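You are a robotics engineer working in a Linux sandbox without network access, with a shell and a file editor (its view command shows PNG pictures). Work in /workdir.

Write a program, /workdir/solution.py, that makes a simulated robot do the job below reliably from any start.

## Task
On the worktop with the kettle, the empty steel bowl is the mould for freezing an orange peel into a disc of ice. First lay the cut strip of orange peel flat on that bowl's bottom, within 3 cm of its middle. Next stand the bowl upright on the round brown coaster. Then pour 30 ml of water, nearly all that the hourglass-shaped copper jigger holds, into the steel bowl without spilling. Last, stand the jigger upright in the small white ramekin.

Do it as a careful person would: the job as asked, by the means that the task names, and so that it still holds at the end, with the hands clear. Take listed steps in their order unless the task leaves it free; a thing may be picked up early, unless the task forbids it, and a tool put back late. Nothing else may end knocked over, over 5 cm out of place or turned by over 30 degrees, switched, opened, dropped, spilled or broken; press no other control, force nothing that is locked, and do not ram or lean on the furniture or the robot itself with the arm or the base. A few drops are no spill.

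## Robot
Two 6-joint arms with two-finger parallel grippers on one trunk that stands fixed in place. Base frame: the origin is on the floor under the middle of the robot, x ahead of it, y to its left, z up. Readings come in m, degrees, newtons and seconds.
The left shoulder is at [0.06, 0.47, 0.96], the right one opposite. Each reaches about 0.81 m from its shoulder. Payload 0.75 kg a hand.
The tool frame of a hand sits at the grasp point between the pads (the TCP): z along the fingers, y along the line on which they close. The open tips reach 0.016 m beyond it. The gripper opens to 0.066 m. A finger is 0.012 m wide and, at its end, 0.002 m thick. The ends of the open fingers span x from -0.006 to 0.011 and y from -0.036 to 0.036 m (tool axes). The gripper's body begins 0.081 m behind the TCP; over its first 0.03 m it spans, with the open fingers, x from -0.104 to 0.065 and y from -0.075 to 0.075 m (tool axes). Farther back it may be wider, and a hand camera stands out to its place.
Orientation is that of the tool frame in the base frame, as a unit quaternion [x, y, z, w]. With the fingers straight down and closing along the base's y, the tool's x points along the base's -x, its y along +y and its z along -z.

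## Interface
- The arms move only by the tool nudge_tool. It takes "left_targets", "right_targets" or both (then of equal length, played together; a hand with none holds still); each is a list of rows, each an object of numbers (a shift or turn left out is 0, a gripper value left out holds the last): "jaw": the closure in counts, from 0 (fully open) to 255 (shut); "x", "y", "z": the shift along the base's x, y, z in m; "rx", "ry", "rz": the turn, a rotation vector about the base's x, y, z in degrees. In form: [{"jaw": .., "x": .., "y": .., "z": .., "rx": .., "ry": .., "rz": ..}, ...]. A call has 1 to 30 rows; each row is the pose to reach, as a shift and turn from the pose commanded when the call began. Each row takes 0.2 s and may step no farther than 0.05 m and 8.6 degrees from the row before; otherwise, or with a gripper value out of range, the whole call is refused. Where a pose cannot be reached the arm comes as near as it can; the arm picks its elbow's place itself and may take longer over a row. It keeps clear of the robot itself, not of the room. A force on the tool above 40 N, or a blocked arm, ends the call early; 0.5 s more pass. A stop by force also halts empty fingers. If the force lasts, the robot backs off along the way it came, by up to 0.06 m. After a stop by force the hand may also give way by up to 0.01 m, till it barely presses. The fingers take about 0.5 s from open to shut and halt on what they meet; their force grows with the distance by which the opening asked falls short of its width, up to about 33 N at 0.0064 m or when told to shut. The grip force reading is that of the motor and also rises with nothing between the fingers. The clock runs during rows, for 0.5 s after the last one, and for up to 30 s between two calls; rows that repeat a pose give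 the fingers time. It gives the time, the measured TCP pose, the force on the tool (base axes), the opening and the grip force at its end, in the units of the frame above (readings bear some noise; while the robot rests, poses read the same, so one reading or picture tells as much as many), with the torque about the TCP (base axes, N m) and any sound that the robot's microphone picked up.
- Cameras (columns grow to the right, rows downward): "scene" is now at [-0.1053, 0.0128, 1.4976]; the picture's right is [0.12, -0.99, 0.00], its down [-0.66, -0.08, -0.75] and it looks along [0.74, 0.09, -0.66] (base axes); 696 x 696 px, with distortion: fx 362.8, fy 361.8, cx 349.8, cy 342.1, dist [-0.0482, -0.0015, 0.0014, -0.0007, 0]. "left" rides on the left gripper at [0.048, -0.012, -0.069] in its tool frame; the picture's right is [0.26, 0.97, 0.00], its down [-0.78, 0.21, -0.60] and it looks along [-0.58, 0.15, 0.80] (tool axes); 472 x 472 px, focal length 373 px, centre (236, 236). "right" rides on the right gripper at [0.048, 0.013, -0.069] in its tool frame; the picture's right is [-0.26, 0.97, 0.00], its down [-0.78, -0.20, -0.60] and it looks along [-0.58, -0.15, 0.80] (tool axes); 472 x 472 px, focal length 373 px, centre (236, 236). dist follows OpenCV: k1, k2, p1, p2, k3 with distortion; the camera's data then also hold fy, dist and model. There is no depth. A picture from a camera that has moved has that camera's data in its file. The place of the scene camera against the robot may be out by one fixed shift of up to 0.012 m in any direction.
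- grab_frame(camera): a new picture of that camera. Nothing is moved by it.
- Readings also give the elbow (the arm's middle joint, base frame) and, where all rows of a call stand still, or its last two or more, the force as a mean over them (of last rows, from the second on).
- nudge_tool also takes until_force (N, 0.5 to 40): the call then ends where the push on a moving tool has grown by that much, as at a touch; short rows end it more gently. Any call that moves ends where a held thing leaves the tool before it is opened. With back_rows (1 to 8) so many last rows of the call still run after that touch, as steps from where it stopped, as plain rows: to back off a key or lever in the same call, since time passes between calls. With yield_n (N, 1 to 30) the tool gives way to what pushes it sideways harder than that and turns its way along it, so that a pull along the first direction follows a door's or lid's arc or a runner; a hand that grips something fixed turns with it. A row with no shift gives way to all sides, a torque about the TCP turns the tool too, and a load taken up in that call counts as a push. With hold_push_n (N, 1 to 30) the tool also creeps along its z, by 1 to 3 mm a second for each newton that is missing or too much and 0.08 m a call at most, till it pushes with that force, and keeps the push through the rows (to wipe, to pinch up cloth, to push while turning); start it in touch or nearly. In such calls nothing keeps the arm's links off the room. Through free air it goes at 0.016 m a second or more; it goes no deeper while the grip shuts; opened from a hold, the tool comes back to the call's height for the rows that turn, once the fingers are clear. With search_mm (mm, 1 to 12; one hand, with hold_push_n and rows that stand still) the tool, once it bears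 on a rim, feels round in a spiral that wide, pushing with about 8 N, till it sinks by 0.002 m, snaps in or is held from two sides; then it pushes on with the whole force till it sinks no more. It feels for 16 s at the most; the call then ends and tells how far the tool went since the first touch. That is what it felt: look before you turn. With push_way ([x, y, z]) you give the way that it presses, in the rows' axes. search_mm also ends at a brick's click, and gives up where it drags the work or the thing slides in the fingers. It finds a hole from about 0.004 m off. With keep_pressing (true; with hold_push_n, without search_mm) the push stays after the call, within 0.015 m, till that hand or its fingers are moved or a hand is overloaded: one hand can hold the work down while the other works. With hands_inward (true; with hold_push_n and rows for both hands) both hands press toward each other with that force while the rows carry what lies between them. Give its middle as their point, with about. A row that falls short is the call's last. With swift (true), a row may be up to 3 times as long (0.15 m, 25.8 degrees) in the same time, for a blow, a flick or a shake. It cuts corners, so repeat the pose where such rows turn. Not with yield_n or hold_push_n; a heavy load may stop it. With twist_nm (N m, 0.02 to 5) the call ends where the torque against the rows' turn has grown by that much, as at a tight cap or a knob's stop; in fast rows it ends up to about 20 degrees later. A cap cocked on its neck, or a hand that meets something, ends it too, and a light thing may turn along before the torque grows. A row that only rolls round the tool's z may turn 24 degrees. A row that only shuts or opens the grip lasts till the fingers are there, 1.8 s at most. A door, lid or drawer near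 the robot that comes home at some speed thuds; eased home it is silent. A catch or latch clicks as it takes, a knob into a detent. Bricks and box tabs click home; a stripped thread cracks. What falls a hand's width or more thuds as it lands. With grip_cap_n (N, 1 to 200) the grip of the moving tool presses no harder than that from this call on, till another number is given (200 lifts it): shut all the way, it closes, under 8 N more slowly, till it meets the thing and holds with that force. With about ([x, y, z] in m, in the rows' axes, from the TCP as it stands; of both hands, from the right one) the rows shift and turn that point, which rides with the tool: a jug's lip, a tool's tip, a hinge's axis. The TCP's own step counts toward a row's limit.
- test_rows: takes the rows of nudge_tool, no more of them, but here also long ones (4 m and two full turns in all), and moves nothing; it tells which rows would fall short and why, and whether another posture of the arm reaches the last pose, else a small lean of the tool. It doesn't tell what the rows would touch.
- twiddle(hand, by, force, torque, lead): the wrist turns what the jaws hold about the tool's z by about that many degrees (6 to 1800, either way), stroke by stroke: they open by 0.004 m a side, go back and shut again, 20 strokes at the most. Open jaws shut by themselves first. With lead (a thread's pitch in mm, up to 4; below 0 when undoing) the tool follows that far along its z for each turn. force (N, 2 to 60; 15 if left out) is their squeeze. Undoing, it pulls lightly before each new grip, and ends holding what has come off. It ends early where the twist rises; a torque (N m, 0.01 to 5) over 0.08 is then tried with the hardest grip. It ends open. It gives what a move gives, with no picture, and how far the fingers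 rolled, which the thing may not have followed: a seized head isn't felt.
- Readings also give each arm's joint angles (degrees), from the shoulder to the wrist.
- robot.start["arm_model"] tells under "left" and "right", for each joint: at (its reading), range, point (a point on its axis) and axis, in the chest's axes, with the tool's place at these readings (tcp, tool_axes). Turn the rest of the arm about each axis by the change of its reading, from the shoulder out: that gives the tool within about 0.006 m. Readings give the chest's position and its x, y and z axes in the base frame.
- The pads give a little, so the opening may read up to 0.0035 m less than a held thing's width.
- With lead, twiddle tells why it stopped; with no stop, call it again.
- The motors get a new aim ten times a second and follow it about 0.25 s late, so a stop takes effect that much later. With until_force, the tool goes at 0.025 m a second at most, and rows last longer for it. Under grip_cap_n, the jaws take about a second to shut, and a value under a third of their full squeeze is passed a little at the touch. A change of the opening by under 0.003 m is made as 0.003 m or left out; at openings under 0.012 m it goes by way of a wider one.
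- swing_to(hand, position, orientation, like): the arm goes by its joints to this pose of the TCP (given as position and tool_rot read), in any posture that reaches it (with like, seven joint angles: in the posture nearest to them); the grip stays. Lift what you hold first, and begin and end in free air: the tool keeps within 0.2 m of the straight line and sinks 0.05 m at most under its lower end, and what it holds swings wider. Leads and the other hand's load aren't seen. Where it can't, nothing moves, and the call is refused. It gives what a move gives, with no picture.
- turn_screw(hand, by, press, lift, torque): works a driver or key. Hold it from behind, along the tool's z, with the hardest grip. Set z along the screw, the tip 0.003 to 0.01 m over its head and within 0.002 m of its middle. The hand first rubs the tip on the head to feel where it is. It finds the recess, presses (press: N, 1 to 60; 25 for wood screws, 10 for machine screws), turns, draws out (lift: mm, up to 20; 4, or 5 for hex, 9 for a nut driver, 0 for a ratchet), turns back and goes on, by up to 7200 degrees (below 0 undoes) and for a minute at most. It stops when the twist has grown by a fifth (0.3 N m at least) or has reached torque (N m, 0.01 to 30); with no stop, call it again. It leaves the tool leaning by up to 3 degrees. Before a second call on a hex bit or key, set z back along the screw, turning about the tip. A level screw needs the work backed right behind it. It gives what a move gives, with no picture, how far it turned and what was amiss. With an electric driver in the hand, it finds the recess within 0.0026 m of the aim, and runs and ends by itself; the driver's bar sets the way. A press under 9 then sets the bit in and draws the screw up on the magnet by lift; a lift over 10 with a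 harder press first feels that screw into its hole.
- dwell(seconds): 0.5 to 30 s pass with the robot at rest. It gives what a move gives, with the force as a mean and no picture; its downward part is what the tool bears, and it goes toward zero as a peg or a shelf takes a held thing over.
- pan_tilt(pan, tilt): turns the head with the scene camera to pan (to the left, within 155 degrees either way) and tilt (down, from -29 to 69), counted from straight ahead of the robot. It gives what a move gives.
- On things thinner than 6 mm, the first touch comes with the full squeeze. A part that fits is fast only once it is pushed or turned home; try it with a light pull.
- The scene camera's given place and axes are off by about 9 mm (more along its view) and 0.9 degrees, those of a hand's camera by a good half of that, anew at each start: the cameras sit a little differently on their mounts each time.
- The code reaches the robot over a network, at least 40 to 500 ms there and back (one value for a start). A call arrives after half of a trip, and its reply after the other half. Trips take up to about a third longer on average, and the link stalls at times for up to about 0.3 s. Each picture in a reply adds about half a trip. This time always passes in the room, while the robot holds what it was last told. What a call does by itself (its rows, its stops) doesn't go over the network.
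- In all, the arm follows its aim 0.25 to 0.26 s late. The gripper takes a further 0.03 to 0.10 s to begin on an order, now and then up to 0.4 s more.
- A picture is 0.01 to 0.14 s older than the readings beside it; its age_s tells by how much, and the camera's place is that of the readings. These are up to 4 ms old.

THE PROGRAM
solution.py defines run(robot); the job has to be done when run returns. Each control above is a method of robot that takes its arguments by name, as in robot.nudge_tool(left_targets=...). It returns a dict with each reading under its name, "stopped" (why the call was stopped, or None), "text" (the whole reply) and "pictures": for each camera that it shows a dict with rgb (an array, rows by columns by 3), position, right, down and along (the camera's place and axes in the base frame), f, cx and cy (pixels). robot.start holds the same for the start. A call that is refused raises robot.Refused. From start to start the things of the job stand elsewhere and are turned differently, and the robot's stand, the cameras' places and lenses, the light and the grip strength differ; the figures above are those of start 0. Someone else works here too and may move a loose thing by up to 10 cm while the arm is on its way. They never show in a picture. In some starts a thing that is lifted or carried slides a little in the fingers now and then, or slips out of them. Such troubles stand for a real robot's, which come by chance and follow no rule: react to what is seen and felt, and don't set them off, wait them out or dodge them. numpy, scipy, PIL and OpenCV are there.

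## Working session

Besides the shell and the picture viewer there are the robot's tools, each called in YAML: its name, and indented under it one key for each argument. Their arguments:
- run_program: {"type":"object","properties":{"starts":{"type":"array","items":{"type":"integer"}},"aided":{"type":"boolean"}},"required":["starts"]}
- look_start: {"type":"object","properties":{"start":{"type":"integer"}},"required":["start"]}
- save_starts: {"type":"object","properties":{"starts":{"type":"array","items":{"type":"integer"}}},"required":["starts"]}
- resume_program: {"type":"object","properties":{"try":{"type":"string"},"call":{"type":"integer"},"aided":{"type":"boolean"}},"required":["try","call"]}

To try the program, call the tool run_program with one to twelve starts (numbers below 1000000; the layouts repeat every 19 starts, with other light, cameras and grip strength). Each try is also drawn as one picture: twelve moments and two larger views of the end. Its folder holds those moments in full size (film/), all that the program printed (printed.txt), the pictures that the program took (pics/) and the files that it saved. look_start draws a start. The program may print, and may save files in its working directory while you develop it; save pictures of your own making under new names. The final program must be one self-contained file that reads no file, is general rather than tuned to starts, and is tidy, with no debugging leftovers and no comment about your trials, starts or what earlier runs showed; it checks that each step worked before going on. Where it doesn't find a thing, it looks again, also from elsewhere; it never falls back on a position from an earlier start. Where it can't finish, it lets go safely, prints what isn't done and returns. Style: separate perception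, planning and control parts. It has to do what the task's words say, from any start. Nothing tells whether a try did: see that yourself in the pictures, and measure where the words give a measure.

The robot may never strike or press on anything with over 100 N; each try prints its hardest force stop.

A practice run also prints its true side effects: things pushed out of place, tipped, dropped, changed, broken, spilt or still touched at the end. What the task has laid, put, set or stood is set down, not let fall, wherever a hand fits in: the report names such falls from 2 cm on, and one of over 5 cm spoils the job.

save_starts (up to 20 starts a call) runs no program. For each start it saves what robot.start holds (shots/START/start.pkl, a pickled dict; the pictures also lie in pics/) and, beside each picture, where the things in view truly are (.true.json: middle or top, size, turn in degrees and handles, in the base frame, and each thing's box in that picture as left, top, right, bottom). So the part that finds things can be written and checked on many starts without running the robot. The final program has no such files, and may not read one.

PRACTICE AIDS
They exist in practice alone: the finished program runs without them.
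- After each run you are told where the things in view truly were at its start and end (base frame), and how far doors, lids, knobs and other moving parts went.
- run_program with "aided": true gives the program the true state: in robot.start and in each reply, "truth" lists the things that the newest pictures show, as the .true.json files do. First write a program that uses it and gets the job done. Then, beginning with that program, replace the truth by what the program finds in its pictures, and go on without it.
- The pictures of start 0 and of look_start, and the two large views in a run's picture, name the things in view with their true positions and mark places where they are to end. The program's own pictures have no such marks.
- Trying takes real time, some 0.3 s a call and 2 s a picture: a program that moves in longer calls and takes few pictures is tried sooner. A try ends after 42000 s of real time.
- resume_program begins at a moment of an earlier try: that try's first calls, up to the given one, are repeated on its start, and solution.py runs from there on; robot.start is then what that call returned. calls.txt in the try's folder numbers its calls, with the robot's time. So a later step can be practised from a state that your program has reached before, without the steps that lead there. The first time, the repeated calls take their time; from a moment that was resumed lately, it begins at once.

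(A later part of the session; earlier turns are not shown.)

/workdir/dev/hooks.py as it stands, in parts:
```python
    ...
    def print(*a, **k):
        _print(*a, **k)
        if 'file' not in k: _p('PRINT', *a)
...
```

run_program:
  starts: [627,608,610,614,576,615,634,620,582,584,623,586]
  aided: true

```text
start 627: the program ran to its end; ended at 128 s after 108 calls; force stops 0; side effects: none; picture: runs/049_start627/film.png
truly, at the start (base frame, m): orange peel middle [0.43, 0.08, 0.914]; steel cube bowl middle [0.507, 0.322, 0.938], turned 59.0 degrees; coaster middle [0.525, 0.093, 0.913], turned 162.0 degrees; tall copper jigger middle [0.505, -0.277, 0.971], turned -52.0 degrees; ramekin middle [0.552, -0.078, 0.933], turned -1.0 degrees; kettle switch middle [0.599, -0.503, 0.948], turned to 0.0 degrees (shut 0.0, open 14.0); kettle lid middle [0.673, -0.421, 1.125], turned to -0.0 degrees (shut 0.0, open 82.0); kettle middle [0.682, -0.448, 1.024], turned -70.0 degrees; kettle base middle [0.671, -0.418, 0.921], turned -70.0 degrees
truly, at the end (base frame, m): orange peel middle [0.419, 0.342, 0.918]; steel cube bowl middle [0.422, 0.338, 0.938], turned 57.0 degrees; coaster middle [0.525, 0.093, 0.913], turned 162.0 degrees; tall copper jigger middle [0.505, -0.277, 0.971], turned -52.0 degrees; ramekin middle [0.552, -0.078, 0.933], turned -1.0 degrees; kettle switch middle [0.599, -0.503, 0.948], turned to 0.0 degrees (shut 0.0, open 14.0); kettle lid middle [0.673, -0.421, 1.125], turned to -0.0 degrees (shut 0.0, open 82.0); top sink run drawer middle [0.574, 0.105, 0.787], slid to 0.0 (shut 0.0, open 0.475); kettle middle [0.682, -0.448, 1.024], turned -70.0 degrees
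truly, parts that move: kettle switch turns from 0 (shut) to 14 (open) degrees: 0 at the start, 0 to 0 on the way, 0 at the end; kettle lid turns from 0 (shut) to 82 (open) degrees: -0 at the start, -0 to -0 on the way, -0 at the end; top sink run drawer slides from 0 (shut) to 475 (open) mm: 0 at the start, 0 to 0 on the way, 0 at the end; second sink run drawer slides from 0 (shut) to 475 (open) mm: 0 at the start, 0 to 0 on the way, 0 at the end; third sink run drawer slides from 0 (shut) to 475 (open) mm: 0 at the start, 0 to 0 on the way, 0 at the end
step None skin up False
step None skin up True
step None skin up True
calls 108 time 127.9 water None

start 608: the program ran to its end; ended at 154 s after 107 calls; force stops 0; side effects: none; picture: runs/049_start608/film.png
truly, at the start (base frame, m): orange peel middle [0.43, 0.08, 0.914]; steel cube bowl middle [0.507, 0.322, 0.938], turned 59.0 degrees; coaster middle [0.525, 0.093, 0.913], turned 162.0 degrees; tall copper jigger middle [0.505, -0.277, 0.971], turned -52.0 degrees; ramekin middle [0.552, -0.078, 0.933], turned -1.0 degrees; kettle switch middle [0.599, -0.503, 0.948], turned to 0.0 degrees (shut 0.0, open 14.0); kettle lid middle [0.673, -0.421, 1.125], turned to -0.0 degrees (shut 0.0, open 82.0); kettle middle [0.682, -0.448, 1.024], turned -70.0 degrees; kettle base middle [0.671, -0.418, 0.921], turned -70.0 degrees
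truly, at the end (base frame, m): orange peel middle [0.507, 0.324, 0.918]; steel cube bowl middle [0.507, 0.322, 0.938], turned 59.0 degrees; coaster middle [0.525, 0.093, 0.913], turned 162.0 degrees; tall copper jigger middle [0.505, -0.277, 0.971], turned -52.0 degrees; ramekin middle [0.552, -0.078, 0.933], turned -1.0 degrees; top sink run drawer middle [0.574, 0.105, 0.787], slid to 0.0 (shut 0.0, open 0.475); kettle switch middle [0.599, -0.503, 0.948], turned to 0.0 degrees (shut 0.0, open 14.0); kettle lid middle [0.673, -0.421, 1.125], turned to -0.0 degrees (shut 0.0, open 82.0); kettle middle [0.682, -0.448, 1.024], turned -70.0 degrees
truly, parts that move: kettle switch turns from 0 (shut) to 14 (open) degrees: 0 at the start, 0 to 0 on the way, 0 at the end; kettle lid turns from 0 (shut) to 82 (open) degrees: -0 at the start, -0 to -0 on the way, -0 at the end; top sink run drawer slides from 0 (shut) to 475 (open) mm: 0 at the start, 0 to 0 on the way, 0 at the end; second sink run drawer slides from 0 (shut) to 475 (open) mm: 0 at the start, 0 to 0 on the way, 0 at the end; third sink run drawer slides from 0 (shut) to 475 (open) mm: 0 at the start, 0 to 0 on the way, 0 at the end
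step None skin up False
step None skin up True
step None skin up True
calls 107 time 153.3 water None

start 610: the program ran to its end; ended at 297 s after 204 calls; force stops 0; side effects: none; picture: runs/049_start610/film.png
truly, at the start (base frame, m): orange peel middle [0.38, 0.03, 0.914]; steel cube bowl middle [0.652, 0.183, 0.938], turned -80.0 degrees; coaster middle [0.46, -0.02, 0.913], turned -14.0 degrees; tall copper jigger middle [0.445, -0.137, 0.971], turned 174.0 degrees; ramekin middle [0.534, -0.245, 0.933], turned -154.0 degrees
truly, at the end (base frame, m): orange peel middle [0.628, 0.193, 0.918]; steel cube bowl middle [0.635, 0.192, 0.938], turned -76.0 degrees; coaster middle [0.46, -0.02, 0.913], turned -14.0 degrees; tall copper jigger middle [0.445, -0.137, 0.971], turned 174.0 degrees; ramekin middle [0.534, -0.245, 0.933], turned -154.0 degrees; top sink run drawer middle [0.524, 0.055, 0.787], slid to 0.0 (shut 0.0, open 0.475); kettle lid middle [0.622, -0.471, 1.125], turned to -0.0 degrees (shut 0.0, open 82.0); kettle switch middle [0.549, -0.553, 0.948], turned to 0.0 degrees (shut 0.0, open 14.0); orange middle [0.711, -0.097, 0.953]; kettle middle [0.632, -0.498, 1.024], turned -70.0 degrees; white fruit bowl middle [0.757, -0.115, 0.934], turned -90.0 degrees; orange middle [0.804, -0.099, 0.953]; tumbler middle [0.778, 0.18, 1.446], turned -90.0 degrees; kettle base middle [0.621, -0.468, 0.921], turned -70.0 degrees; orange middle [0.756, -0.162, 0.953]; tumbler middle [0.784, 0.075, 1.446], turned -50.0 degrees
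truly, parts that move: kettle lid turns from 0 (shut) to 82 (open) degrees: -0 at the start, -0 to -0 on the way, -0 at the end; kettle switch turns from 0 (shut) to 14 (open) degrees: 0 at the start, 0 to 0 on the way, 0 at the end; top sink run drawer slides from 0 (shut) to 475 (open) mm: 0 at the start, 0 to 0 on the way, 0 at the end; second sink run drawer slides from 0 (shut) to 475 (open) mm: 0 at the start, 0 to 0 on the way, 0 at the end; third sink run drawer slides from 0 (shut) to 475 (open) mm: 0 at the start, 0 to 0 on the way, 0 at the end; tap lever turns from 0 (shut) to 40 (open) degrees: 0 at the start, 0 to 0 on the way, 0 at the end
step None skin up False
Trouble: the fingers missed the peel
Trouble: the peel has slipped from the fingers
step None skin up True
Trouble: the peel does not lie in the middle of the bowl
step None skin up True
calls 204 time 295.9 water None

start 614: the program ran to its end; ended at 185 s after 152 calls; force stops 0; side effects: none; picture: runs/049_start614/film.png
truly, at the start (base frame, m): orange peel middle [0.43, 0.13, 0.914]; steel cube bowl middle [0.436, 0.286, 0.938], turned -103.0 degrees; coaster middle [0.542, 0.069, 0.913], turned 68.0 degrees; tall copper jigger middle [0.467, -0.111, 0.971], turned 77.0 degrees; ramekin middle [0.603, -0.097, 0.933], turned 126.0 degrees; kettle switch middle [0.599, -0.453, 0.948], turned to 0.0 degrees (shut 0.0, open 14.0); kettle lid middle [0.673, -0.371, 1.125], turned to -0.0 degrees (shut 0.0, open 82.0); kettle middle [0.682, -0.398, 1.024], turned -70.0 degrees
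truly, at the end (base frame, m): orange peel middle [0.435, 0.288, 0.918]; steel cube bowl middle [0.436, 0.286, 0.938], turned -103.0 degrees; coaster middle [0.542, 0.069, 0.913], turned 68.0 degrees; tall copper jigger middle [0.467, -0.111, 0.971], turned 77.0 degrees; ramekin middle [0.603, -0.097, 0.933], turned 126.0 degrees; top sink run drawer middle [0.574, 0.155, 0.787], slid to 0.0 (shut 0.0, open 0.475); kettle switch middle [0.599, -0.453, 0.948], turned to 0.0 degrees (shut 0.0, open 14.0); second sink run drawer middle [0.574, 0.155, 0.641], slid to 0.0 (shut 0.0, open 0.475); kettle lid middle [0.673, -0.371, 1.125], turned to -0.0 degrees (shut 0.0, open 82.0); orange middle [0.761, 0.003, 0.953]
truly, parts that move: kettle switch turns from 0 (shut) to 14 (open) degrees: 0 at the start, 0 to 0 on the way, 0 at the end; kettle lid turns from 0 (shut) to 82 (open) degrees: -0 at the start, -0 to -0 on the way, -0 at the end; top sink run drawer slides from 0 (shut) to 475 (open) mm: 0 at the start, 0 to 0 on the way, 0 at the end; second sink run drawer slides from 0 (shut) to 475 (open) mm: 0 at the start, 0 to 0 on the way, 0 at the end; third sink run drawer slides from 0 (shut) to 475 (open) mm: 0 at the start, 0 to 0 on the way, 0 at the end
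step None skin up False
Trouble: the peel has slipped from the fingers
step None skin up True
step None skin up True
calls 152 time 184.9 water None

start 576: the program ran to its end; ended at 432 s after 284 calls; force stops 0; side effects: none; picture: runs/049_start576/film.png
truly, at the start (base frame, m): orange peel middle [0.43, 0.13, 0.914]; steel cube bowl middle [0.436, 0.286, 0.938], turned -103.0 degrees; coaster middle [0.542, 0.069, 0.913], turned 68.0 degrees; tall copper jigger middle [0.467, -0.111, 0.971], turned 77.0 degrees; ramekin middle [0.603, -0.097, 0.933], turned 126.0 degrees; kettle switch middle [0.599, -0.453, 0.948], turned to 0.0 degrees (shut 0.0, open 14.0); kettle lid middle [0.673, -0.371, 1.125], turned to -0.0 degrees (shut 0.0, open 82.0); kettle middle [0.682, -0.398, 1.024], turned -70.0 degrees
truly, at the end (base frame, m): orange peel middle [0.435, 0.289, 0.918]; steel cube bowl middle [0.436, 0.286, 0.938], turned -103.0 degrees; coaster middle [0.542, 0.069, 0.913], turned 68.0 degrees; tall copper jigger middle [0.467, -0.111, 0.971], turned 77.0 degrees; ramekin middle [0.603, -0.097, 0.933], turned 126.0 degrees; top sink run drawer middle [0.574, 0.155, 0.787], slid to 0.0 (shut 0.0, open 0.475); kettle switch middle [0.599, -0.453, 0.948], turned to 0.0 degrees (shut 0.0, open 14.0); kettle lid middle [0.673, -0.371, 1.125], turned to -0.0 degrees (shut 0.0, open 82.0); second sink run drawer middle [0.574, 0.155, 0.641], slid to 0.0 (shut 0.0, open 0.475); orange middle [0.761, 0.003, 0.953]; kettle middle [0.682, -0.398, 1.024], turned -70.0 degrees
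truly, parts that move: kettle switch turns from 0 (shut) to 14 (open) degrees: 0 at the start, 0 to 0 on the way, 0 at the end; kettle lid turns from 0 (shut) to 82 (open) degrees: -0 at the start, -0 to -0 on the way, -0 at the end; top sink run drawer slides from 0 (shut) to 475 (open) mm: 0 at the start, 0 to 0 on the way, 0 at the end; second sink run drawer slides from 0 (shut) to 475 (open) mm: 0 at the start, 0 to 0 on the way, 0 at the end; third sink run drawer slides from 0 (shut) to 475 (open) mm: 0 at the start, 0 to 0 on the way, 0 at the end
step None skin up False
Trouble: the peel has slipped from the fingers
Trouble: the peel has slipped from the fingers
Trouble: the peel has slipped from the fingers
step None skin up True
Trouble: the peel has slipped from the fingers
step None skin up True
calls 284 time 431.4 water None

start 615: the program ran to its end; ended at 154 s after 129 calls; force stops 0; side effects: none; picture: runs/049_start615/film.png
truly, at the start (base frame, m): orange peel middle [0.33, 0.08, 0.914]; steel cube bowl middle [0.356, 0.212, 0.938], turned -155.0 degrees; coaster middle [0.464, -0.004, 0.913], turned 12.0 degrees; tall copper jigger middle [0.295, -0.258, 0.971], turned 82.0 degrees; ramekin middle [0.492, -0.164, 0.933], turned -91.0 degrees; top sink run drawer middle [0.474, 0.105, 0.787], slid to 0.0 (shut 0.0, open 0.475); kettle lid middle [0.573, -0.421, 1.125], turned to -0.0 degrees (shut 0.0, open 82.0); orange middle [0.661, -0.047, 0.953]
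truly, at the end (base frame, m): orange peel middle [0.36, 0.222, 0.918]; steel cube bowl middle [0.359, 0.222, 0.938], turned -153.0 degrees; coaster middle [0.464, -0.004, 0.913], turned 12.0 degrees; tall copper jigger middle [0.295, -0.258, 0.971], turned 82.0 degrees; ramekin middle [0.492, -0.164, 0.933], turned -91.0 degrees; kettle lid middle [0.573, -0.421, 1.125], turned to -0.0 degrees (shut 0.0, open 82.0); kettle switch middle [0.499, -0.503, 0.948], turned to 0.0 degrees (shut 0.0, open 14.0); top sink run drawer middle [0.474, 0.105, 0.787], slid to 0.0 (shut 0.0, open 0.475); kettle middle [0.582, -0.448, 1.024], turned -70.0 degrees; kettle base middle [0.571, -0.418, 0.921], turned -70.0 degrees
truly, parts that move: top sink run drawer slides from 0 (shut) to 475 (open) mm: 0 at the start, 0 to 0 on the way, 0 at the end; kettle lid turns from 0 (shut) to 82 (open) degrees: -0 at the start, -0 to -0 on the way, -0 at the end; kettle switch turns from 0 (shut) to 14 (open) degrees: 0 at the start, 0 to 0 on the way, 0 at the end; second sink run drawer slides from 0 (shut) to 475 (open) mm: 0 at the start, 0 to 0 on the way, 0 at the end; tap lever turns from 0 (shut) to 40 (open) degrees: 0 at the start, 0 to 0 on the way, 0 at the end; tap spout turns from 0 (shut) to 60 (open) degrees: 0 at the start, 0 to 0 on the way, 0 at the end
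step None skin up False
step None skin up True
step None skin up True
calls 129 time 153.7 water None

start 634: the program ran to its end; ended at 248 s after 173 calls; force stops 0; side effects: none; picture: runs/049_start634/film.png
truly, at the start (base frame, m): orange peel middle [0.33, 0.08, 0.914]; steel cube bowl middle [0.356, 0.212, 0.938], turned -155.0 degrees; coaster middle [0.464, -0.004, 0.913], turned 12.0 degrees; tall copper jigger middle [0.295, -0.258, 0.971], turned 82.0 degrees; ramekin middle [0.492, -0.164, 0.933], turned -91.0 degrees; kettle lid middle [0.573, -0.421, 1.125], turned to -0.0 degrees (shut 0.0, open 82.0); kettle switch middle [0.499, -0.503, 0.948], turned to 0.0 degrees (shut 0.0, open 14.0); kettle middle [0.582, -0.448, 1.024], turned -70.0 degrees; kettle base middle [0.571, -0.418, 0.921], turned -70.0 degrees; top sink run drawer middle [0.474, 0.105, 0.787], slid to 0.0 (shut 0.0, open 0.475)
truly, at the end (base frame, m): orange peel middle [0.363, 0.225, 0.918]; steel cube bowl middle [0.361, 0.224, 0.938], turned -153.0 degrees; coaster middle [0.464, -0.004, 0.913], turned 12.0 degrees; tall copper jigger middle [0.295, -0.258, 0.971], turned 82.0 degrees; ramekin middle [0.492, -0.164, 0.933], turned -91.0 degrees; top sink run drawer middle [0.474, 0.105, 0.787], slid to 0.0 (shut 0.0, open 0.475); kettle switch middle [0.499, -0.503, 0.948], turned to 0.0 degrees (shut 0.0, open 14.0); kettle lid middle [0.573, -0.421, 1.125], turned to -0.0 degrees (shut 0.0, open 82.0); kettle middle [0.582, -0.448, 1.024], turned -70.0 degrees; kettle base middle [0.571, -0.418, 0.921], turned -70.0 degrees; second sink run drawer middle [0.474, 0.105, 0.641], slid to 0.0 (shut 0.0, open 0.475); orange middle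 [0.661, -0.047, 0.953]
truly, parts that move: kettle lid turns from 0 (shut) to 82 (open) degrees: -0 at the start, -0 to -0 on the way, -0 at the end; kettle switch turns from 0 (shut) to 14 (open) degrees: 0 at the start, 0 to 0 on the way, 0 at the end; top sink run drawer slides from 0 (shut) to 475 (open) mm: 0 at the start, 0 to 0 on the way, 0 at the end; second sink run drawer slides from 0 (shut) to 475 (open) mm: 0 at the start, 0 to 0 on the way, 0 at the end; tap lever turns from 0 (shut) to 40 (open) degrees: 0 at the start, 0 to 0 on the way, 0 at the end; tap spout turns from 0 (shut) to 60 (open) degrees: 0 at the start, 0 to 0 on the way, 0 at the end
step None skin up False
Trouble: the peel has not turned over
step None skin up True
step None skin up True
calls 173 time 247.6 water None

start 620: the program ran to its end; ended at 130 s after 115 calls; force stops 0; side effects: none; picture: runs/049_start620/film.png
truly, at the start (base frame, m): orange peel middle [0.38, 0.13, 0.914]; steel cube bowl middle [0.509, 0.331, 0.938], turned 123.0 degrees; coaster middle [0.45, 0.088, 0.913], turned 53.0 degrees; tall copper jigger middle [0.367, -0.17, 0.971], turned -31.0 degrees; ramekin middle [0.573, -0.107, 0.933], turned 0.0 degrees; kettle switch middle [0.549, -0.453, 0.948], turned to 0.0 degrees (shut 0.0, open 14.0); kettle lid middle [0.623, -0.371, 1.125], turned to -0.0 degrees (shut 0.0, open 82.0); kettle middle [0.632, -0.398, 1.024], turned -70.0 degrees; kettle base middle [0.621, -0.368, 0.921], turned -70.0 degrees
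truly, at the end (base frame, m): orange peel middle [0.51, 0.335, 0.918]; steel cube bowl middle [0.509, 0.331, 0.938], turned 123.0 degrees; coaster middle [0.45, 0.088, 0.913], turned 53.0 degrees; tall copper jigger middle [0.367, -0.17, 0.971], turned -31.0 degrees; ramekin middle [0.573, -0.107, 0.933], turned 0.0 degrees; top sink run drawer middle [0.524, 0.155, 0.787], slid to 0.0 (shut 0.0, open 0.475); kettle switch middle [0.549, -0.453, 0.948], turned to 0.0 degrees (shut 0.0, open 14.0); kettle lid middle [0.623, -0.371, 1.125], turned to -0.0 degrees (shut 0.0, open 82.0); kettle middle [0.632, -0.398, 1.024], turned -70.0 degrees; orange middle [0.711, 0.003, 0.953]; kettle base middle [0.621, -0.368, 0.921], turned -70.0 degrees; second sink run drawer middle [0.524, 0.155, 0.641], slid to 0.0 (shut 0.0, open 0.475)
truly, parts that move: kettle switch turns from 0 (shut) to 14 (open) degrees: 0 at the start, 0 to 0 on the way, 0 at the end; kettle lid turns from 0 (shut) to 82 (open) degrees: -0 at the start, -0 to -0 on the way, -0 at the end; top sink run drawer slides from 0 (shut) to 475 (open) mm: 0 at the start, 0 to 0 on the way, 0 at the end; second sink run drawer slides from 0 (shut) to 475 (open) mm: 0 at the start, 0 to 0 on the way, 0 at the end; third sink run drawer slides from 0 (shut) to 475 (open) mm: 0 at the start, 0 to 0 on the way, 0 at the end
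step None skin up False
step None skin up True
step None skin up True
calls 115 time 129.9 water None

start 582: the program ran to its end; ended at 130 s after 104 calls; force stops 0; side effects: none; picture: runs/049_start582/film.png
truly, at the start (base frame, m): orange peel middle [0.38, 0.13, 0.914]; steel cube bowl middle [0.509, 0.331, 0.938], turned 123.0 degrees; coaster middle [0.45, 0.088, 0.913], turned 53.0 degrees; tall copper jigger middle [0.367, -0.17, 0.971], turned -31.0 degrees; ramekin middle [0.573, -0.107, 0.933], turned 0.0 degrees; kettle switch middle [0.549, -0.453, 0.948], turned to 0.0 degrees (shut 0.0, open 14.0); kettle lid middle [0.623, -0.371, 1.125], turned to -0.0 degrees (shut 0.0, open 82.0); kettle middle [0.632, -0.398, 1.024], turned -70.0 degrees; kettle base middle [0.621, -0.368, 0.921], turned -70.0 degrees
truly, at the end (base frame, m): orange peel middle [0.509, 0.336, 0.918]; steel cube bowl middle [0.509, 0.331, 0.938], turned 123.0 degrees; coaster middle [0.45, 0.088, 0.913], turned 53.0 degrees; tall copper jigger middle [0.367, -0.17, 0.971], turned -31.0 degrees; ramekin middle [0.573, -0.107, 0.933], turned 0.0 degrees; top sink run drawer middle [0.524, 0.155, 0.787], slid to 0.0 (shut 0.0, open 0.475); kettle switch middle [0.549, -0.453, 0.948], turned to 0.0 degrees (shut 0.0, open 14.0); kettle lid middle [0.623, -0.371, 1.125], turned to -0.0 degrees (shut 0.0, open 82.0); orange middle [0.711, 0.003, 0.953]; kettle middle [0.632, -0.398, 1.024], turned -70.0 degrees; second sink run drawer middle [0.524, 0.155, 0.641], slid to 0.0 (shut 0.0, open 0.475); white fruit bowl middle [0.757, -0.015, 0.934], turned -90.0 degrees; kettle base middle [0.621, -0.368, 0.921], turned -70.0 degrees; orange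 middle [0.804, 0.001, 0.953]
truly, parts that move: kettle switch turns from 0 (shut) to 14 (open) degrees: 0 at the start, 0 to 0 on the way, 0 at the end; kettle lid turns from 0 (shut) to 82 (open) degrees: -0 at the start, -0 to -0 on the way, -0 at the end; top sink run drawer slides from 0 (shut) to 475 (open) mm: 0 at the start, 0 to 0 on the way, 0 at the end; second sink run drawer slides from 0 (shut) to 475 (open) mm: 0 at the start, 0 to 0 on the way, 0 at the end; third sink run drawer slides from 0 (shut) to 475 (open) mm: 0 at the start, 0 to 0 on the way, 0 at the end
step None skin up False
step None skin up True
step None skin up True
calls 104 time 129.6 water None

start 584: the program ran to its end; ended at 136 s after 107 calls; force stops 0; side effects: none; picture: runs/049_start584/film.png
truly, at the start (base frame, m): orange peel middle [0.38, 0.08, 0.914]; steel cube bowl middle [0.421, 0.246, 0.938], turned -16.0 degrees; coaster middle [0.436, -0.01, 0.913], turned 119.0 degrees; tall copper jigger middle [0.463, -0.122, 0.971], turned 110.0 degrees; ramekin middle [0.576, -0.095, 0.933], turned 98.0 degrees; kettle switch middle [0.549, -0.503, 0.948], turned to 0.0 degrees (shut 0.0, open 14.0); kettle lid middle [0.623, -0.421, 1.125], turned to -0.0 degrees (shut 0.0, open 82.0); kettle middle [0.632, -0.448, 1.024], turned -70.0 degrees; kettle base middle [0.621, -0.418, 0.921], turned -70.0 degrees
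truly, at the end (base frame, m): orange peel middle [0.422, 0.249, 0.918]; steel cube bowl middle [0.421, 0.246, 0.938], turned -16.0 degrees; coaster middle [0.436, -0.01, 0.913], turned 119.0 degrees; tall copper jigger middle [0.463, -0.122, 0.971], turned 110.0 degrees; ramekin middle [0.576, -0.095, 0.933], turned 98.0 degrees; top sink run drawer middle [0.524, 0.105, 0.787], slid to 0.0 (shut 0.0, open 0.475); kettle switch middle [0.549, -0.503, 0.948], turned to 0.0 degrees (shut 0.0, open 14.0); kettle lid middle [0.623, -0.421, 1.125], turned to -0.0 degrees (shut 0.0, open 82.0); kettle middle [0.632, -0.448, 1.024], turned -70.0 degrees; kettle base middle [0.621, -0.418, 0.921], turned -70.0 degrees
truly, parts that move: kettle switch turns from 0 (shut) to 14 (open) degrees: 0 at the start, 0 to 0 on the way, 0 at the end; kettle lid turns from 0 (shut) to 82 (open) degrees: -0 at the start, -0 to -0 on the way, -0 at the end; top sink run drawer slides from 0 (shut) to 475 (open) mm: 0 at the start, 0 to 0 on the way, 0 at the end; second sink run drawer slides from 0 (shut) to 475 (open) mm: 0 at the start, 0 to 0 on the way, 0 at the end; third sink run drawer slides from 0 (shut) to 475 (open) mm: 0 at the start, 0 to 0 on the way, 0 at the end
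step None skin up False
step None skin up True
step None skin up True
calls 107 time 136.2 water None

start 623: the program ran to its end; ended at 206 s after 161 calls; force stops 0; side effects: none; picture: runs/049_start623/film.png
truly, at the start (base frame, m): orange peel middle [0.43, 0.13, 0.914]; steel cube bowl middle [0.546, 0.331, 0.938], turned -73.0 degrees; coaster middle [0.523, 0.038, 0.913], turned 90.0 degrees; tall copper jigger middle [0.409, -0.111, 0.971], turned 159.0 degrees; ramekin middle [0.623, -0.135, 0.933], turned 158.0 degrees
truly, at the end (base frame, m): orange peel middle [0.577, 0.256, 0.918]; steel cube bowl middle [0.571, 0.25, 0.938], turned -72.0 degrees; coaster middle [0.523, 0.038, 0.913], turned 90.0 degrees; tall copper jigger middle [0.409, -0.111, 0.971], turned 159.0 degrees; ramekin middle [0.623, -0.135, 0.933], turned 158.0 degrees; top sink run drawer middle [0.574, 0.155, 0.787], slid to 0.0 (shut 0.0, open 0.475); orange middle [0.761, 0.003, 0.953]; kettle switch middle [0.599, -0.453, 0.948], turned to 0.0 degrees (shut 0.0, open 14.0); kettle lid middle [0.672, -0.371, 1.125], turned to -0.0 degrees (shut 0.0, open 82.0); second sink run drawer middle [0.574, 0.155, 0.641], slid to 0.0 (shut 0.0, open 0.475); white fruit bowl middle [0.807, -0.015, 0.934], turned -90.0 degrees; orange middle [0.854, 0.001, 0.953]; kettle middle [0.682, -0.398, 1.024], turned -70.0 degrees; orange middle [0.806, -0.062, 0.953]
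truly, parts that move: kettle lid turns from 0 (shut) to 82 (open) degrees: -0 at the start, -0 to -0 on the way, -0 at the end; kettle switch turns from 0 (shut) to 14 (open) degrees: 0 at the start, 0 to 0 on the way, 0 at the end; top sink run drawer slides from 0 (shut) to 475 (open) mm: 0 at the start, 0 to 0 on the way, 0 at the end; second sink run drawer slides from 0 (shut) to 475 (open) mm: 0 at the start, 0 to 0 on the way, 0 at the end; third sink run drawer slides from 0 (shut) to 475 (open) mm: 0 at the start, 0 to 0 on the way, 0 at the end
step None skin up False
Trouble: the peel has slipped from the fingers
step None skin up True
step None skin up True
calls 161 time 205.8 water None

start 586: the program ran to its end; ended at 135 s after 111 calls; force stops 0; side effects: none; picture: runs/049_start586/film.png
truly, at the start (base frame, m): orange peel middle [0.33, 0.13, 0.914]; steel cube bowl middle [0.397, 0.266, 0.938], turned 18.0 degrees; coaster middle [0.349, 0.029, 0.913], turned 139.0 degrees; tall copper jigger middle [0.333, -0.217, 0.971], turned 76.0 degrees; ramekin middle [0.481, -0.047, 0.933], turned 95.0 degrees; kettle switch middle [0.499, -0.453, 0.948], turned to 0.0 degrees (shut 0.0, open 14.0); kettle lid middle [0.573, -0.371, 1.125], turned to -0.0 degrees (shut 0.0, open 82.0); kettle middle [0.582, -0.398, 1.024], turned -70.0 degrees; kettle base middle [0.571, -0.368, 0.921], turned -70.0 degrees; top sink run drawer middle [0.474, 0.155, 0.787], slid to 0.0 (shut 0.0, open 0.475)
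truly, at the end (base frame, m): orange peel middle [0.394, 0.265, 0.918]; steel cube bowl middle [0.39, 0.271, 0.938], turned 18.0 degrees; coaster middle [0.349, 0.029, 0.913], turned 139.0 degrees; tall copper jigger middle [0.333, -0.217, 0.971], turned 76.0 degrees; ramekin middle [0.481, -0.047, 0.933], turned 95.0 degrees; top sink run drawer middle [0.474, 0.155, 0.787], slid to 0.0 (shut 0.0, open 0.475); kettle switch middle [0.499, -0.453, 0.948], turned to 0.0 degrees (shut 0.0, open 14.0); kettle lid middle [0.573, -0.371, 1.125], turned to -0.0 degrees (shut 0.0, open 82.0); kettle middle [0.582, -0.398, 1.024], turned -70.0 degrees; orange middle [0.661, 0.003, 0.953]; second sink run drawer middle [0.474, 0.155, 0.641], slid to 0.0 (shut 0.0, open 0.475); kettle base middle [0.571, -0.368, 0.921], turned -70.0 degrees; white fruit bowl middle [0.707, -0.015, 0.934], turned -90.0 degrees; orange middle [0.754, 0.001, 0.953]
truly, parts that move: kettle switch turns from 0 (shut) to 14 (open) degrees: 0 at the start, 0 to 0 on the way, 0 at the end; kettle lid turns from 0 (shut) to 82 (open) degrees: -0 at the start, -0 to -0 on the way, -0 at the end; top sink run drawer slides from 0 (shut) to 475 (open) mm: 0 at the start, 0 to 0 on the way, 0 at the end; second sink run drawer slides from 0 (shut) to 475 (open) mm: 0 at the start, 0 to 0 on the way, 0 at the end; tap lever turns from 0 (shut) to 40 (open) degrees: 0 at the start, 0 to 0 on the way, 0 at the end
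step None skin up False
step None skin up True
step None skin up True
calls 111 time 135.1 water None
```

```bash
cd /workdir; for s in 576 ; do echo == $s; sed -n '/>> turn_peel/,$p' runs/049_start$s/dev.txt | grep -vE "jaws \(0.066|travel|>> find" | sed 's/ | [a-z]*W*:.*//' | cut -c1-150 | head -120; done
```

```text
== 576
[9 9s] >> turn_peel
[13 18s] look left ('peel', 'bowl', 'coaster') p(5 -2) b(4 -0) c(4 -2) r(5 -3) | d(1 -1 -1)(-0.2 0.0 0.0) je(-0.1 0.1 0.0 0.1 -0.8 0.7)
[16 23s] look left ('peel',) p(4 -2) c(3 -1) r(2 -2) | d(1 -0 -1)(0.1 -0.3 -0.1) je(-0.1 0.2 0.1 0.4 -1.0 0.8)
[16 23s] >> pick_peel
[17 25s]    aslant cost 25.4 pointed end up lean 26
[20 30s] look scene ('peel',) p(5 -2) b(4 -1) c(3 -2) j(6 -5) r(3 -3)
[21 30s] look left ('peel',) p(4 -2) | d(1 -0 -0)(-0.2 -0.2 0.1) je(-0.0 0.1 0.2 0.2 -1.2 0.9)
[21 30s]    aslant cost 23.5 pointed end up lean 26
[22 33s]    glide left [0.451 0.13  0.96 ] err (0 0 1) 0.5
[23 33s] look left ('peel',) p(4 -2) | d(0 -0 0)(-0.0 -0.0 0.0) je(-0.0 0.1 0.2 0.2 -1.3 0.8)
[24 35s]    glide left [0.451 0.13  0.937] err (1 -1 -1) 0.2
[29 40s]    lower True err (-1 0 -2)
[30 44s]    jaws (np.float64(0.034134319902394177), 7) 0.0333 0.2
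[32 46s]    glide left [0.45  0.131 0.954] err (-0 1 -3) 0.3
[33 46s] >> roll_peel
[36 58s] look scene () b(3 0) c(2 -1) j(5 -4) r(2 -2) | held tilt 28.4 true None err (73 42 41)
[37 58s] PRINT Trouble: the peel has slipped from the fingers
[37 58s] >> recover
[38 58s]    put peel [0.507 0.172 0.951] was None
[39 61s]    jaws (0.046,) 0.0462 0.0
[42 64s]    glide left [0.51  0.176 0.986] err (1 -1 0) 0.6
[45 69s]    glide left [0.509 0.174 1.033] err (-0 -0 -0) 0.2
[45 69s] >> turn_peel
[46 69s] look scene ('peel',) p(12 2) b(5 3) c(6 3) j(10 -1) r(7 1)
[51 80s] look left ('peel', 'bowl', 'coaster') p(10 1) b(5 3) c(6 3) r(7 2) | d(-1 -0 -0)(-0.0 0.2 -0.0) je(0.4 -0.0 0.3 0.1 -0.9 0.9)
[54 84s] look left ('peel',) p(9 1) b(4 4) c(6 3) r(6 3) | d(1 1 0)(0.2 -0.2 -0.1) je(0.5 -0.0 0.2 0.4 -0.9 1.1)
[54 84s] >> pick_peel
[55 86s]    aslant cost 31.3 pointed end up lean 8
[57 88s] look scene ('peel',) b(4 4) c(6 3) j(10 -0) r(6 2)
[58 88s] look left ('peel',) p(8 2) c(6 3) | d(1 -0 -1)(-0.1 -0.1 -0.1) je(0.5 -0.0 0.3 0.3 -1.1 1.1)
[58 88s]    aslant cost 30.0 pointed end up lean 8
[61 93s]    glide left [0.447 0.119 0.961] err (-1 0 -4) 0.9
[62 93s] look left ('peel',) p(8 1) c(6 3) | d(0 0 -1)(0.0 0.0 -0.0) je(0.5 0.1 0.3 0.3 -1.1 1.1)
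[63 95s]    glide left [0.447 0.119 0.939] err (-0 -1 2) 0.5
[70 102s]    lower True err (-0 -0 7)
[71 105s]    jaws (np.float64(0.03521080007018638), 7) 0.0342 0.1
[73 107s]    glide left [0.447 0.117 0.955] err (-1 1 -1) 0.5
[74 107s] >> roll_peel
[79 124s] look scene () b(5 2) c(7 2) j(10 -2) r(7 1) | held tilt 9.5 true None err (71 41 45)
[80 124s] PRINT Trouble: the peel has slipped from the fingers
[80 124s] >> recover
[81 124s]    put peel [0.503 0.169 0.955] was None
[82 127s]    jaws (0.046200000000000005,) 0.0462 0.0
[83 128s]    glide left [0.509 0.176 0.986] err (-1 1 3) 0.6
[86 133s]    glide left [0.507 0.176 1.035] err (-0 0 -1) 0.2
[86 133s] >> turn_peel
[87 133s] look scene ('peel',) p(13 4) b(7 5) c(9 5) j(14 1) r(11 4)
[92 144s] look left ('peel', 'bowl', 'coaster') p(11 2) b(7 5) c(9 5) r(11 4) | d(-1 -0 -0)(-0.1 0.3 0.1) je(0.8 0.1 0.3 0.0 -1.2 0.9)
[96 149s] look left ('peel',) p(11 2) b(6 5) c(9 5) r(10 4) | d(1 0 0)(0.1 -0.2 -0.2) je(0.8 0.2 0.3 0.3 -1.4 1.2)
[96 149s] >> pick_peel
[97 151s]    aslant cost 30.3 pointed end up lean 26
[100 156s] look scene ('peel',) j(14 1) r(11 4)
[101 156s] look left ('peel',) p(10 2) | d(1 -0 0)(-0.1 -0.3 -0.1) je(0.8 0.1 0.4 0.3 -1.6 1.1) | 
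[101 156s]    aslant cost 27.6 pointed end up lean 26
[103 160s]    glide left [0.434 0.115 0.96 ] err (-1 -1 -1) 0.2
[104 160s] look left ('peel',) p(10 3) | d(0 -0 0)(-0.0 -0.1 -0.0) je(0.9 0.1 0.4 0.4 -1.7 1.1) | 
[105 162s]    glide left [0.433 0.115 0.937] err (-0 0 1) 0.3
[114 172s]    lower True err (1 -1 2)
[115 175s]    jaws (np.float64(0.03269196024951457), 7) 0.0306 0.0
[117 177s]    glide left [0.434 0.114 0.952] err (-0 2 -0) 0.5
[118 177s] >> roll_peel
[127 201s] look scene () b(6 4) c(9 4) j(13 1) r(11 4) | held tilt 28.1 true None err (77 39 43)
[128 201s] PRINT Trouble: the peel has slipped from the fingers
[128 201s] >> recover
[129 201s]    put peel [0.505 0.171 0.953] was None
[130 205s]    jaws (0.046,) 0.0456 0.1
[132 207s]    glide left [0.51  0.177 0.987] err (-0 -1 1) 0.8
[135 212s]    glide left [0.508 0.175 1.034] err (-1 1 -0) 0.1
[135 212s] >> turn_peel
[136 212s] look scene ('peel',) p(14 7) b(8 7) c(12 7) j(17 3) r(14 7)
[141 222s] look left ('peel', 'bowl', 'coaster') p(12 5) b(8 7) c(12 7) r(14 7) | d(-1 0 -0)(-0.1 0.3 0.1) je(1.2 0.1 0.4 0.0 -1.4 1.1)
[144 226s] look left ('peel',) p(12 5) c(12 8) r(14 7) | d(0 -0 0)(0.0 -0.2 0.1) je(1.1 0.1 0.3 0.3 -1.6 1.0)
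[144 226s] >> pick_peel
[145 228s]    aslant cost 2.5 pointed end up lean 38
[148 234s] look scene ('peel',) j(17 3) r(14 7)
[149 234s] look left ('peel',) p(12 6) c(11 8) | d(1 2 2)(0.2 -0.6 0.6) je(1.2 0.1 0.3 0.7 -1.2 0.6)
[149 234s]    aslant cost 0.1 pointed end up lean 38
[150 236s]    glide left [0.429 0.12  0.958] err (1 -0 -1) 0.8
[151 236s] look left ('peel',) p(12 7) c(11 8) | d(0 0 0)(-0.0 -0.1 0.1) je(1.2 0.1 0.3 0.8 -1.2 0.5)
[152 238s]    glide left [0.429 0.12  0.936] err (-1 -0 -2) 0.1
[159 245s]    lower True err (-0 0 0)
[160 249s]    jaws (np.float64(0.03156904813278158), 7) 0.0314 2.9
[163 252s]    glide left [0.429 0.12  0.948] err (1 -1 -4) 0.4
[164 252s] >> roll_peel
[173 278s] look scene () b(8 8) c(11 8) j(17 4) r(14 8) | held tilt 40.4 true None err (10 7 3)
[180 289s]    sweep left [0.499 0.165 0.965] err (-1 1 -1) [1.8, -0.7, 3.6]
[186 297s]    sweep left [0.452 0.111 0.936] err (0 -1 1) [0.0, -0.2, -7.1]
[186 297s]    put peel [0.46  0.119 0.927] was None
[188 302s]    glide left [0.453 0.11  1.   ] err (-1 2 -4) 1.1
[194 312s] look left ('peel',) p(9 6) c(11 8) r(13 8) | d(-0 -1 -0)(-0.1 -0.0 -0.1) je(1.1 0.1 0.3 0.3 -1.4 1.1)
[194 312s] PRINT step None skin up True
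[194 312s] >> lay_peel
[195 312s] look left ('peel',) p(9 6) c(11 8) r(13 8) | d(0 -0 -0)(-0.1 0.0 0.0) je(1.1 0.2 0.3 0.3 -1.5 1.0)
[198 315s] look left ('peel',) p(9 6) c(11 8) r(13 8) | d(-0 -0 0)(-0.1 0.0 0.1) je(1.1 0.2 0.3 0.2 -1.5 1.0)
[198 315s] >> pick_peel
[202 323s] look scene ('peel',) b(8 7) c(11 8) j(16 4) r(14 8)
[203 323s] look left ('peel',) p(9 6) b(7 8) c(10 8) | d(-1 1 2)(0.1 0.0 -0.4) je(1.1 -0.0 0.2 0.4 -1.1 1.4)
[204 326s]    glide left [0.466 0.126 0.972] err (3 -1 1) 0.5
[205 326s] look left ('peel',) p(9 7) b(7 8) c(10 8) | d(-0 -0 1)(-0.1 -0.0 -0.1) je(1.1 -0.1 0.2 0.4 -1.1 1.4)
[208 330s]    glide left [0.466 0.127 0.938] err (-0 0 -1) 0.3
[214 336s]    lower True err (-1 -1 4)
[215 340s]    jaws (np.float64(0.033965906946288094), 7) 0.0333 0.0
[217 342s]    glide left [0.465 0.127 0.954] err (0 -0 -2) 0.2
[224 351s] look scene ('bowl',) b(7 8) c(10 8) j(15 5) r(13 8) | held tilt 0.3 true None err (-13 175 83)
[225 351s] look left ('bowl',) b(6 8) | d(-0 -0 0)(-0.0 0.0 0.2) je(1.1 0.1 0.2 0.3 -1.0 0.9) | held tilt 0.3 true None err (-14 174 83)
[226 351s] PRINT Trouble: the peel has slipped from the fingers
[226 351s] >> recover
[227 351s]    put peel [0.442 0.295 0.993] was None
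[227 351s] >> lay_peel
[228 351s] look left ('peel',) b(6 8) | d(-0 0 0)(0.1 -0.0 -0.1) je(1.1 0.1 0.2 0.5 -0.9 1.0)
[229 351s] look scene ('peel',) b(6 8) c(10 9) j(15 5) r(13 9)
[233 361s] look scene ('peel',) b(6 8) c(10 9) j(15 5) r(13 9)
[236 366s] look left ('peel',) b(6 8) c(10 9) | d(-1 -0 1)(-0.1 0.2 0.1) je(1.1 0.1 0.2 0.2 -0.7 0.9)
[238 369s]    put peel [0.461 0.128 0.915] was None
[238 369s] look scene ('peel',) p(6 7) b(6 8) c(10 9) j(15 5) r(13 9)
[243 377s] look left ('peel',) p(7 8) c(10 9) r(12 9) | d(-0 -0 -0)(-0.0 0.0 -0.0) je(1.1 0.2 0.2 0.3 -0.9 1.0)
[243 377s] >> pick_peel
[247 384s] look scene ('peel',) b(6 9) c(10 9) j(15 5) r(13 9)
[248 384s] look left ('peel',) p(8 8) b(6 9) c(10 9) | d(-0 0 1)(-0.0 -0.1 -0.3) je(1.1 0.1 0.2 0.4 -0.8 1.3)
[249 387s]    glide left [0.464 0.129 0.972] err (1 -2 3) 0.8
```

```bash
cd /workdir && ls runs/049_start576/pics/*left.png | xargs -n1 basename | tr '\n' ' '; grep -E "jaws \(np|lower|PRINT Tr|aslant" runs/046_start576/dev.txt | cut -c1-120 | head; for r in runs/04[6789]_start*; do echo -n "$(basename $r): "; grep -E "jaws \(np|lower|PRINT Trouble: the (peel has sl|fingers missed the peel)" $r/dev.txt | python3 -c "
import sys,re
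out=[];z=None
for l in sys.stdin:
    if 'lower' in l: z=l.split()[-1][:-1]+('' if 'True' in l else 'F')
    elif 'jaws' in l:
        m=re.search(r'\((0\.\d+)\), 7\) (\S+) (\S+)',l)
        if m: out.append('| z%s a%.0f w%.0f f%s'%(z,1000*float(m[1]),1000*float(m[2]),m[3]))
    else: out.append('MISS')
print(' '.join(out))"; done
```

```text
000_left.png 003_left.png 015_left.png 019_left.png 025_left.png 027_left.png 037_left.png 039_left.png 044_left.png 045_left.png 061_left.png 065_left.png 070_left.png 074_left.png 087_left.png 089_left.png 097_left.png 098_left.png 111_left.png 116_left.png 121_left.png 124_left.png 138_left.png 140_left.png 152_left.png 153_left.png 165_left.png 169_left.png 174_left.png 176_left.png 187_left.png 190_left.png 201_left.png 223_left.png 224_left.png 227_left.png 232_left.png 234_left.png 245_left.png 248_left.png 255_left.png 256_left.png 257_left.png 258_left.png 266_left.png 273_left.png 278_left.png 280_left.png 292_left.png 294_left.png 301_left.png 302_left.png 315_left.png [33 46s]    lower True err (-0 -1 5)
[34 49s]    jaws (np.float64(0.03553697977120964), 7) 0.0359 1.3
[90 124s]    lower True err (1 0 6)
[91 127s]    jaws (np.float64(0.033552538552574986), 7) 0.0344 0.1
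[142 195s]    lower True err (-1 -1 1)
[143 199s]    jaws (np.float64(0.033280057520295905), 7) 0.0319 0.9
[196 271s]    lower True err (-1 -1 0)
[197 275s] PRINT Trouble: the left arm was stopped: stopped in row 2 (left hand): the held thing left the tool; the comm
[217 299s]    lower True err (0 -0 -0)
[218 303s]    jaws (np.float64(0.03444839900200667), 7) 0.0344 3.3
046_start570: | z1 a35 w34 f2.9 | z0 a33 w31 f0.8 | z2 a35 w35 f2.5 | z0 a33 w32 f0.2
046_start572: | z2 a35 w35 f2.1 | z1 a35 w34 f2.0 | z1 a34 w32 f1.8 | z1 a35 w34 f1.1
046_start573: | z0 a32 w33 f3.4 | z3 a33 w34 f0.9 | z4 a35 w34 f1.6 | z0 a33 w31 f1.1
046_start576: | z5 a36 w36 f1.3 | z6 a34 w34 f0.1 | z1 a33 w32 f0.9 | z-0 a34 w34 f3.3
046_start577: | z4 a36 w34 f2.9 | z2 a35 w33 f1.6 MISS | z0 a34 w33 f1.7 | z0 a33 w32 f2.1
046_start579: | z5 a36 w34 f2.7 MISS | z1 a35 w34 f1.7 | z3 a33 w32 f0.9 | z2 a35 w33 f1.1 | z1 a33 w33 f0.7
046_start582: | z3 a35 w35 f2.1 | z3 a33 w32 f0.3 | z2 a35 w34 f3.4 MISS | z2 a35 w35 f2.2 | z2 a34 w33 f1.0
046_start583: | z-4 a36 w36 f0.9 | z-2 a33 w32 f1.6 | z0 a34 w34 f2.4 | z-1 a33 w31 f0.6
046_start584: | z1 a35 w36 f2.4
046_start586: | z3 a35 w34 f2.2 | z4 a35 w36 f1.3 | z1 a33 w31 f1.0 | z3 a35 w35 f2.0
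046_start587: | z0 a31 w32 f4.9 | z-0 a32 w32 f0.8 | z1 a33 w33 f4.7 MISS | z2 a34 w34 f3.6 | z0 a33 w32 f1.1
046_start588: | z2 a35 w35 f2.6
047_start608: | z2 a35 w35 f2.0 | z-0 a33 w34 f0.6
047_start609: | z1 a33 w33 f3.7 | z1 a33 w34 f0.6
047_start610: | z2 a35 w36 f2.0 | z-1 a34 w34 f0.9
047_start611: | z2 a35 w34 f1.5 | z-0 a33 w32 f1.9
047_start612: | z4 a35 w34 f1.6 | z-0 a33 w34 f0.7
047_start613: | z1 a34 w34 f1.7 | z-1 a33 w33 f0.8
047_start614: | z4 a33 w33 f3.0 | z2 a34 w34 f1.3 | z1 a33 w31 f0.6
047_start615: | z2 a36 w36 f1.5 | z1 a33 w32 f0.9
047_start616: | z-5 a33 w32 f2.1 | z-1 a33 w32 f1.2
047_start617: | z3 a35 w34 f2.7 | z1 a33 w32 f0.6
047_start622: | z1 a35 w34 f1.7 | z0 a34 w34 f1.7
047_start624: | z2 a34 w33 f1.0
048_start618: | z2 a34 w33 f1.4 | z1 a33 w32 f0.7
048_start619: | z-1 a34 w33 f1.3 | z-0 a33 w34 f0.2
048_start620: | z6 a34 w34 f0.1 MISS | z6 a34 w34 f0.0 MISS | z2 a32 w31 f1.9 MISS MISS | z2 a31 w32 f4.8 | z1 a35 w34 f1.4 | z-0 a34 w33 f1.2
048_start621: | z-0 a35 w35 f2.1 | z-1 a33 w32 f0.7
048_start623: | z15 a34 w35 f0.1 | z11 a33 w33 f0.0 | z-11F a34 w33 f0.1 MISS | z-9F a33 w33 f0.1 MISS | z-11F a32 w33 f0.1 MISS | z-11F a31 w32 f0.1 MISS | z-11F a31 w32 f0.1 MISS | z-10F a31 w31 f0.7 MISS MISS | z-10F a32 w32 f1.5 MISS | z-13F a31 w33 f4.7
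048_start625: | z-2 a33 w34 f1.8 | z-0 a33 w32 f1.1
048_start626: | z0 a34 w34 f1.2 | z0 a33 w33 f1.0
048_start627: | z1 a35 w34 f3.6
048_start629: | z3 a35 w34 f2.6 | z-1 a33 w34 f0.7
048_start630: | z1 a34 w34 f1.0 | z0 a33 w33 f0.2
048_start631: | z2 a35 w34 f1.3 | z-0 a34 w32 f1.3
048_start634: | z2 a33 w33 f3.2 | z1 a35 w34 f2.0 | z1 a34 w33 f0.3
049_start576: | z-2 a34 w33 f0.2 MISS | z7 a35 w34 f0.1 MISS | z2 a33 w31 f0.0 MISS | z0 a32 w31 f2.9 | z4 a34 w33 f0.0 MISS | z-0 a34 w34 f0.3
049_start582: | z2 a34 w34 f1.1 | z-0 a33 w32 f1.9
049_start584: | z-1 a34 w34 f1.3 | z1 a33 w32 f0.4
049_start586: | z-1 a34 w33 f2.7 | z2 a34 w33 f0.7
049_start608: | z-2 a33 w32 f2.8 | z1 a33 w32 f0.3
049_start610: | z7 a34 w36 f0.1 MISS | z2 a34 w33 f0.0 MISS | z-3 a32 w32 f1.9 | z-4 a33 w32 f1.1
049_start614: | z5 a34 w33 f0.0 MISS | z1 a34 w34 f0.9 | z2 a33 w34 f0.5
049_start615: | z-5 a33 w33 f3.6 | z0 a35 w35 f1.4
049_start620: | z1 a34 w35 f3.4 | z-0 a33 w34 f0.9
049_start623: | z6 a34 w34 f0.0 MISS | z-3 a33 w33 f1.1 | z0 a33 w32 f0.9
049_start627: | z-1 a34 w33 f0.6 | z-1 a33 w33 f0.6
049_start634: | z1 a35 w34 f1.3 | z-1 a33 w34 f0.7
```

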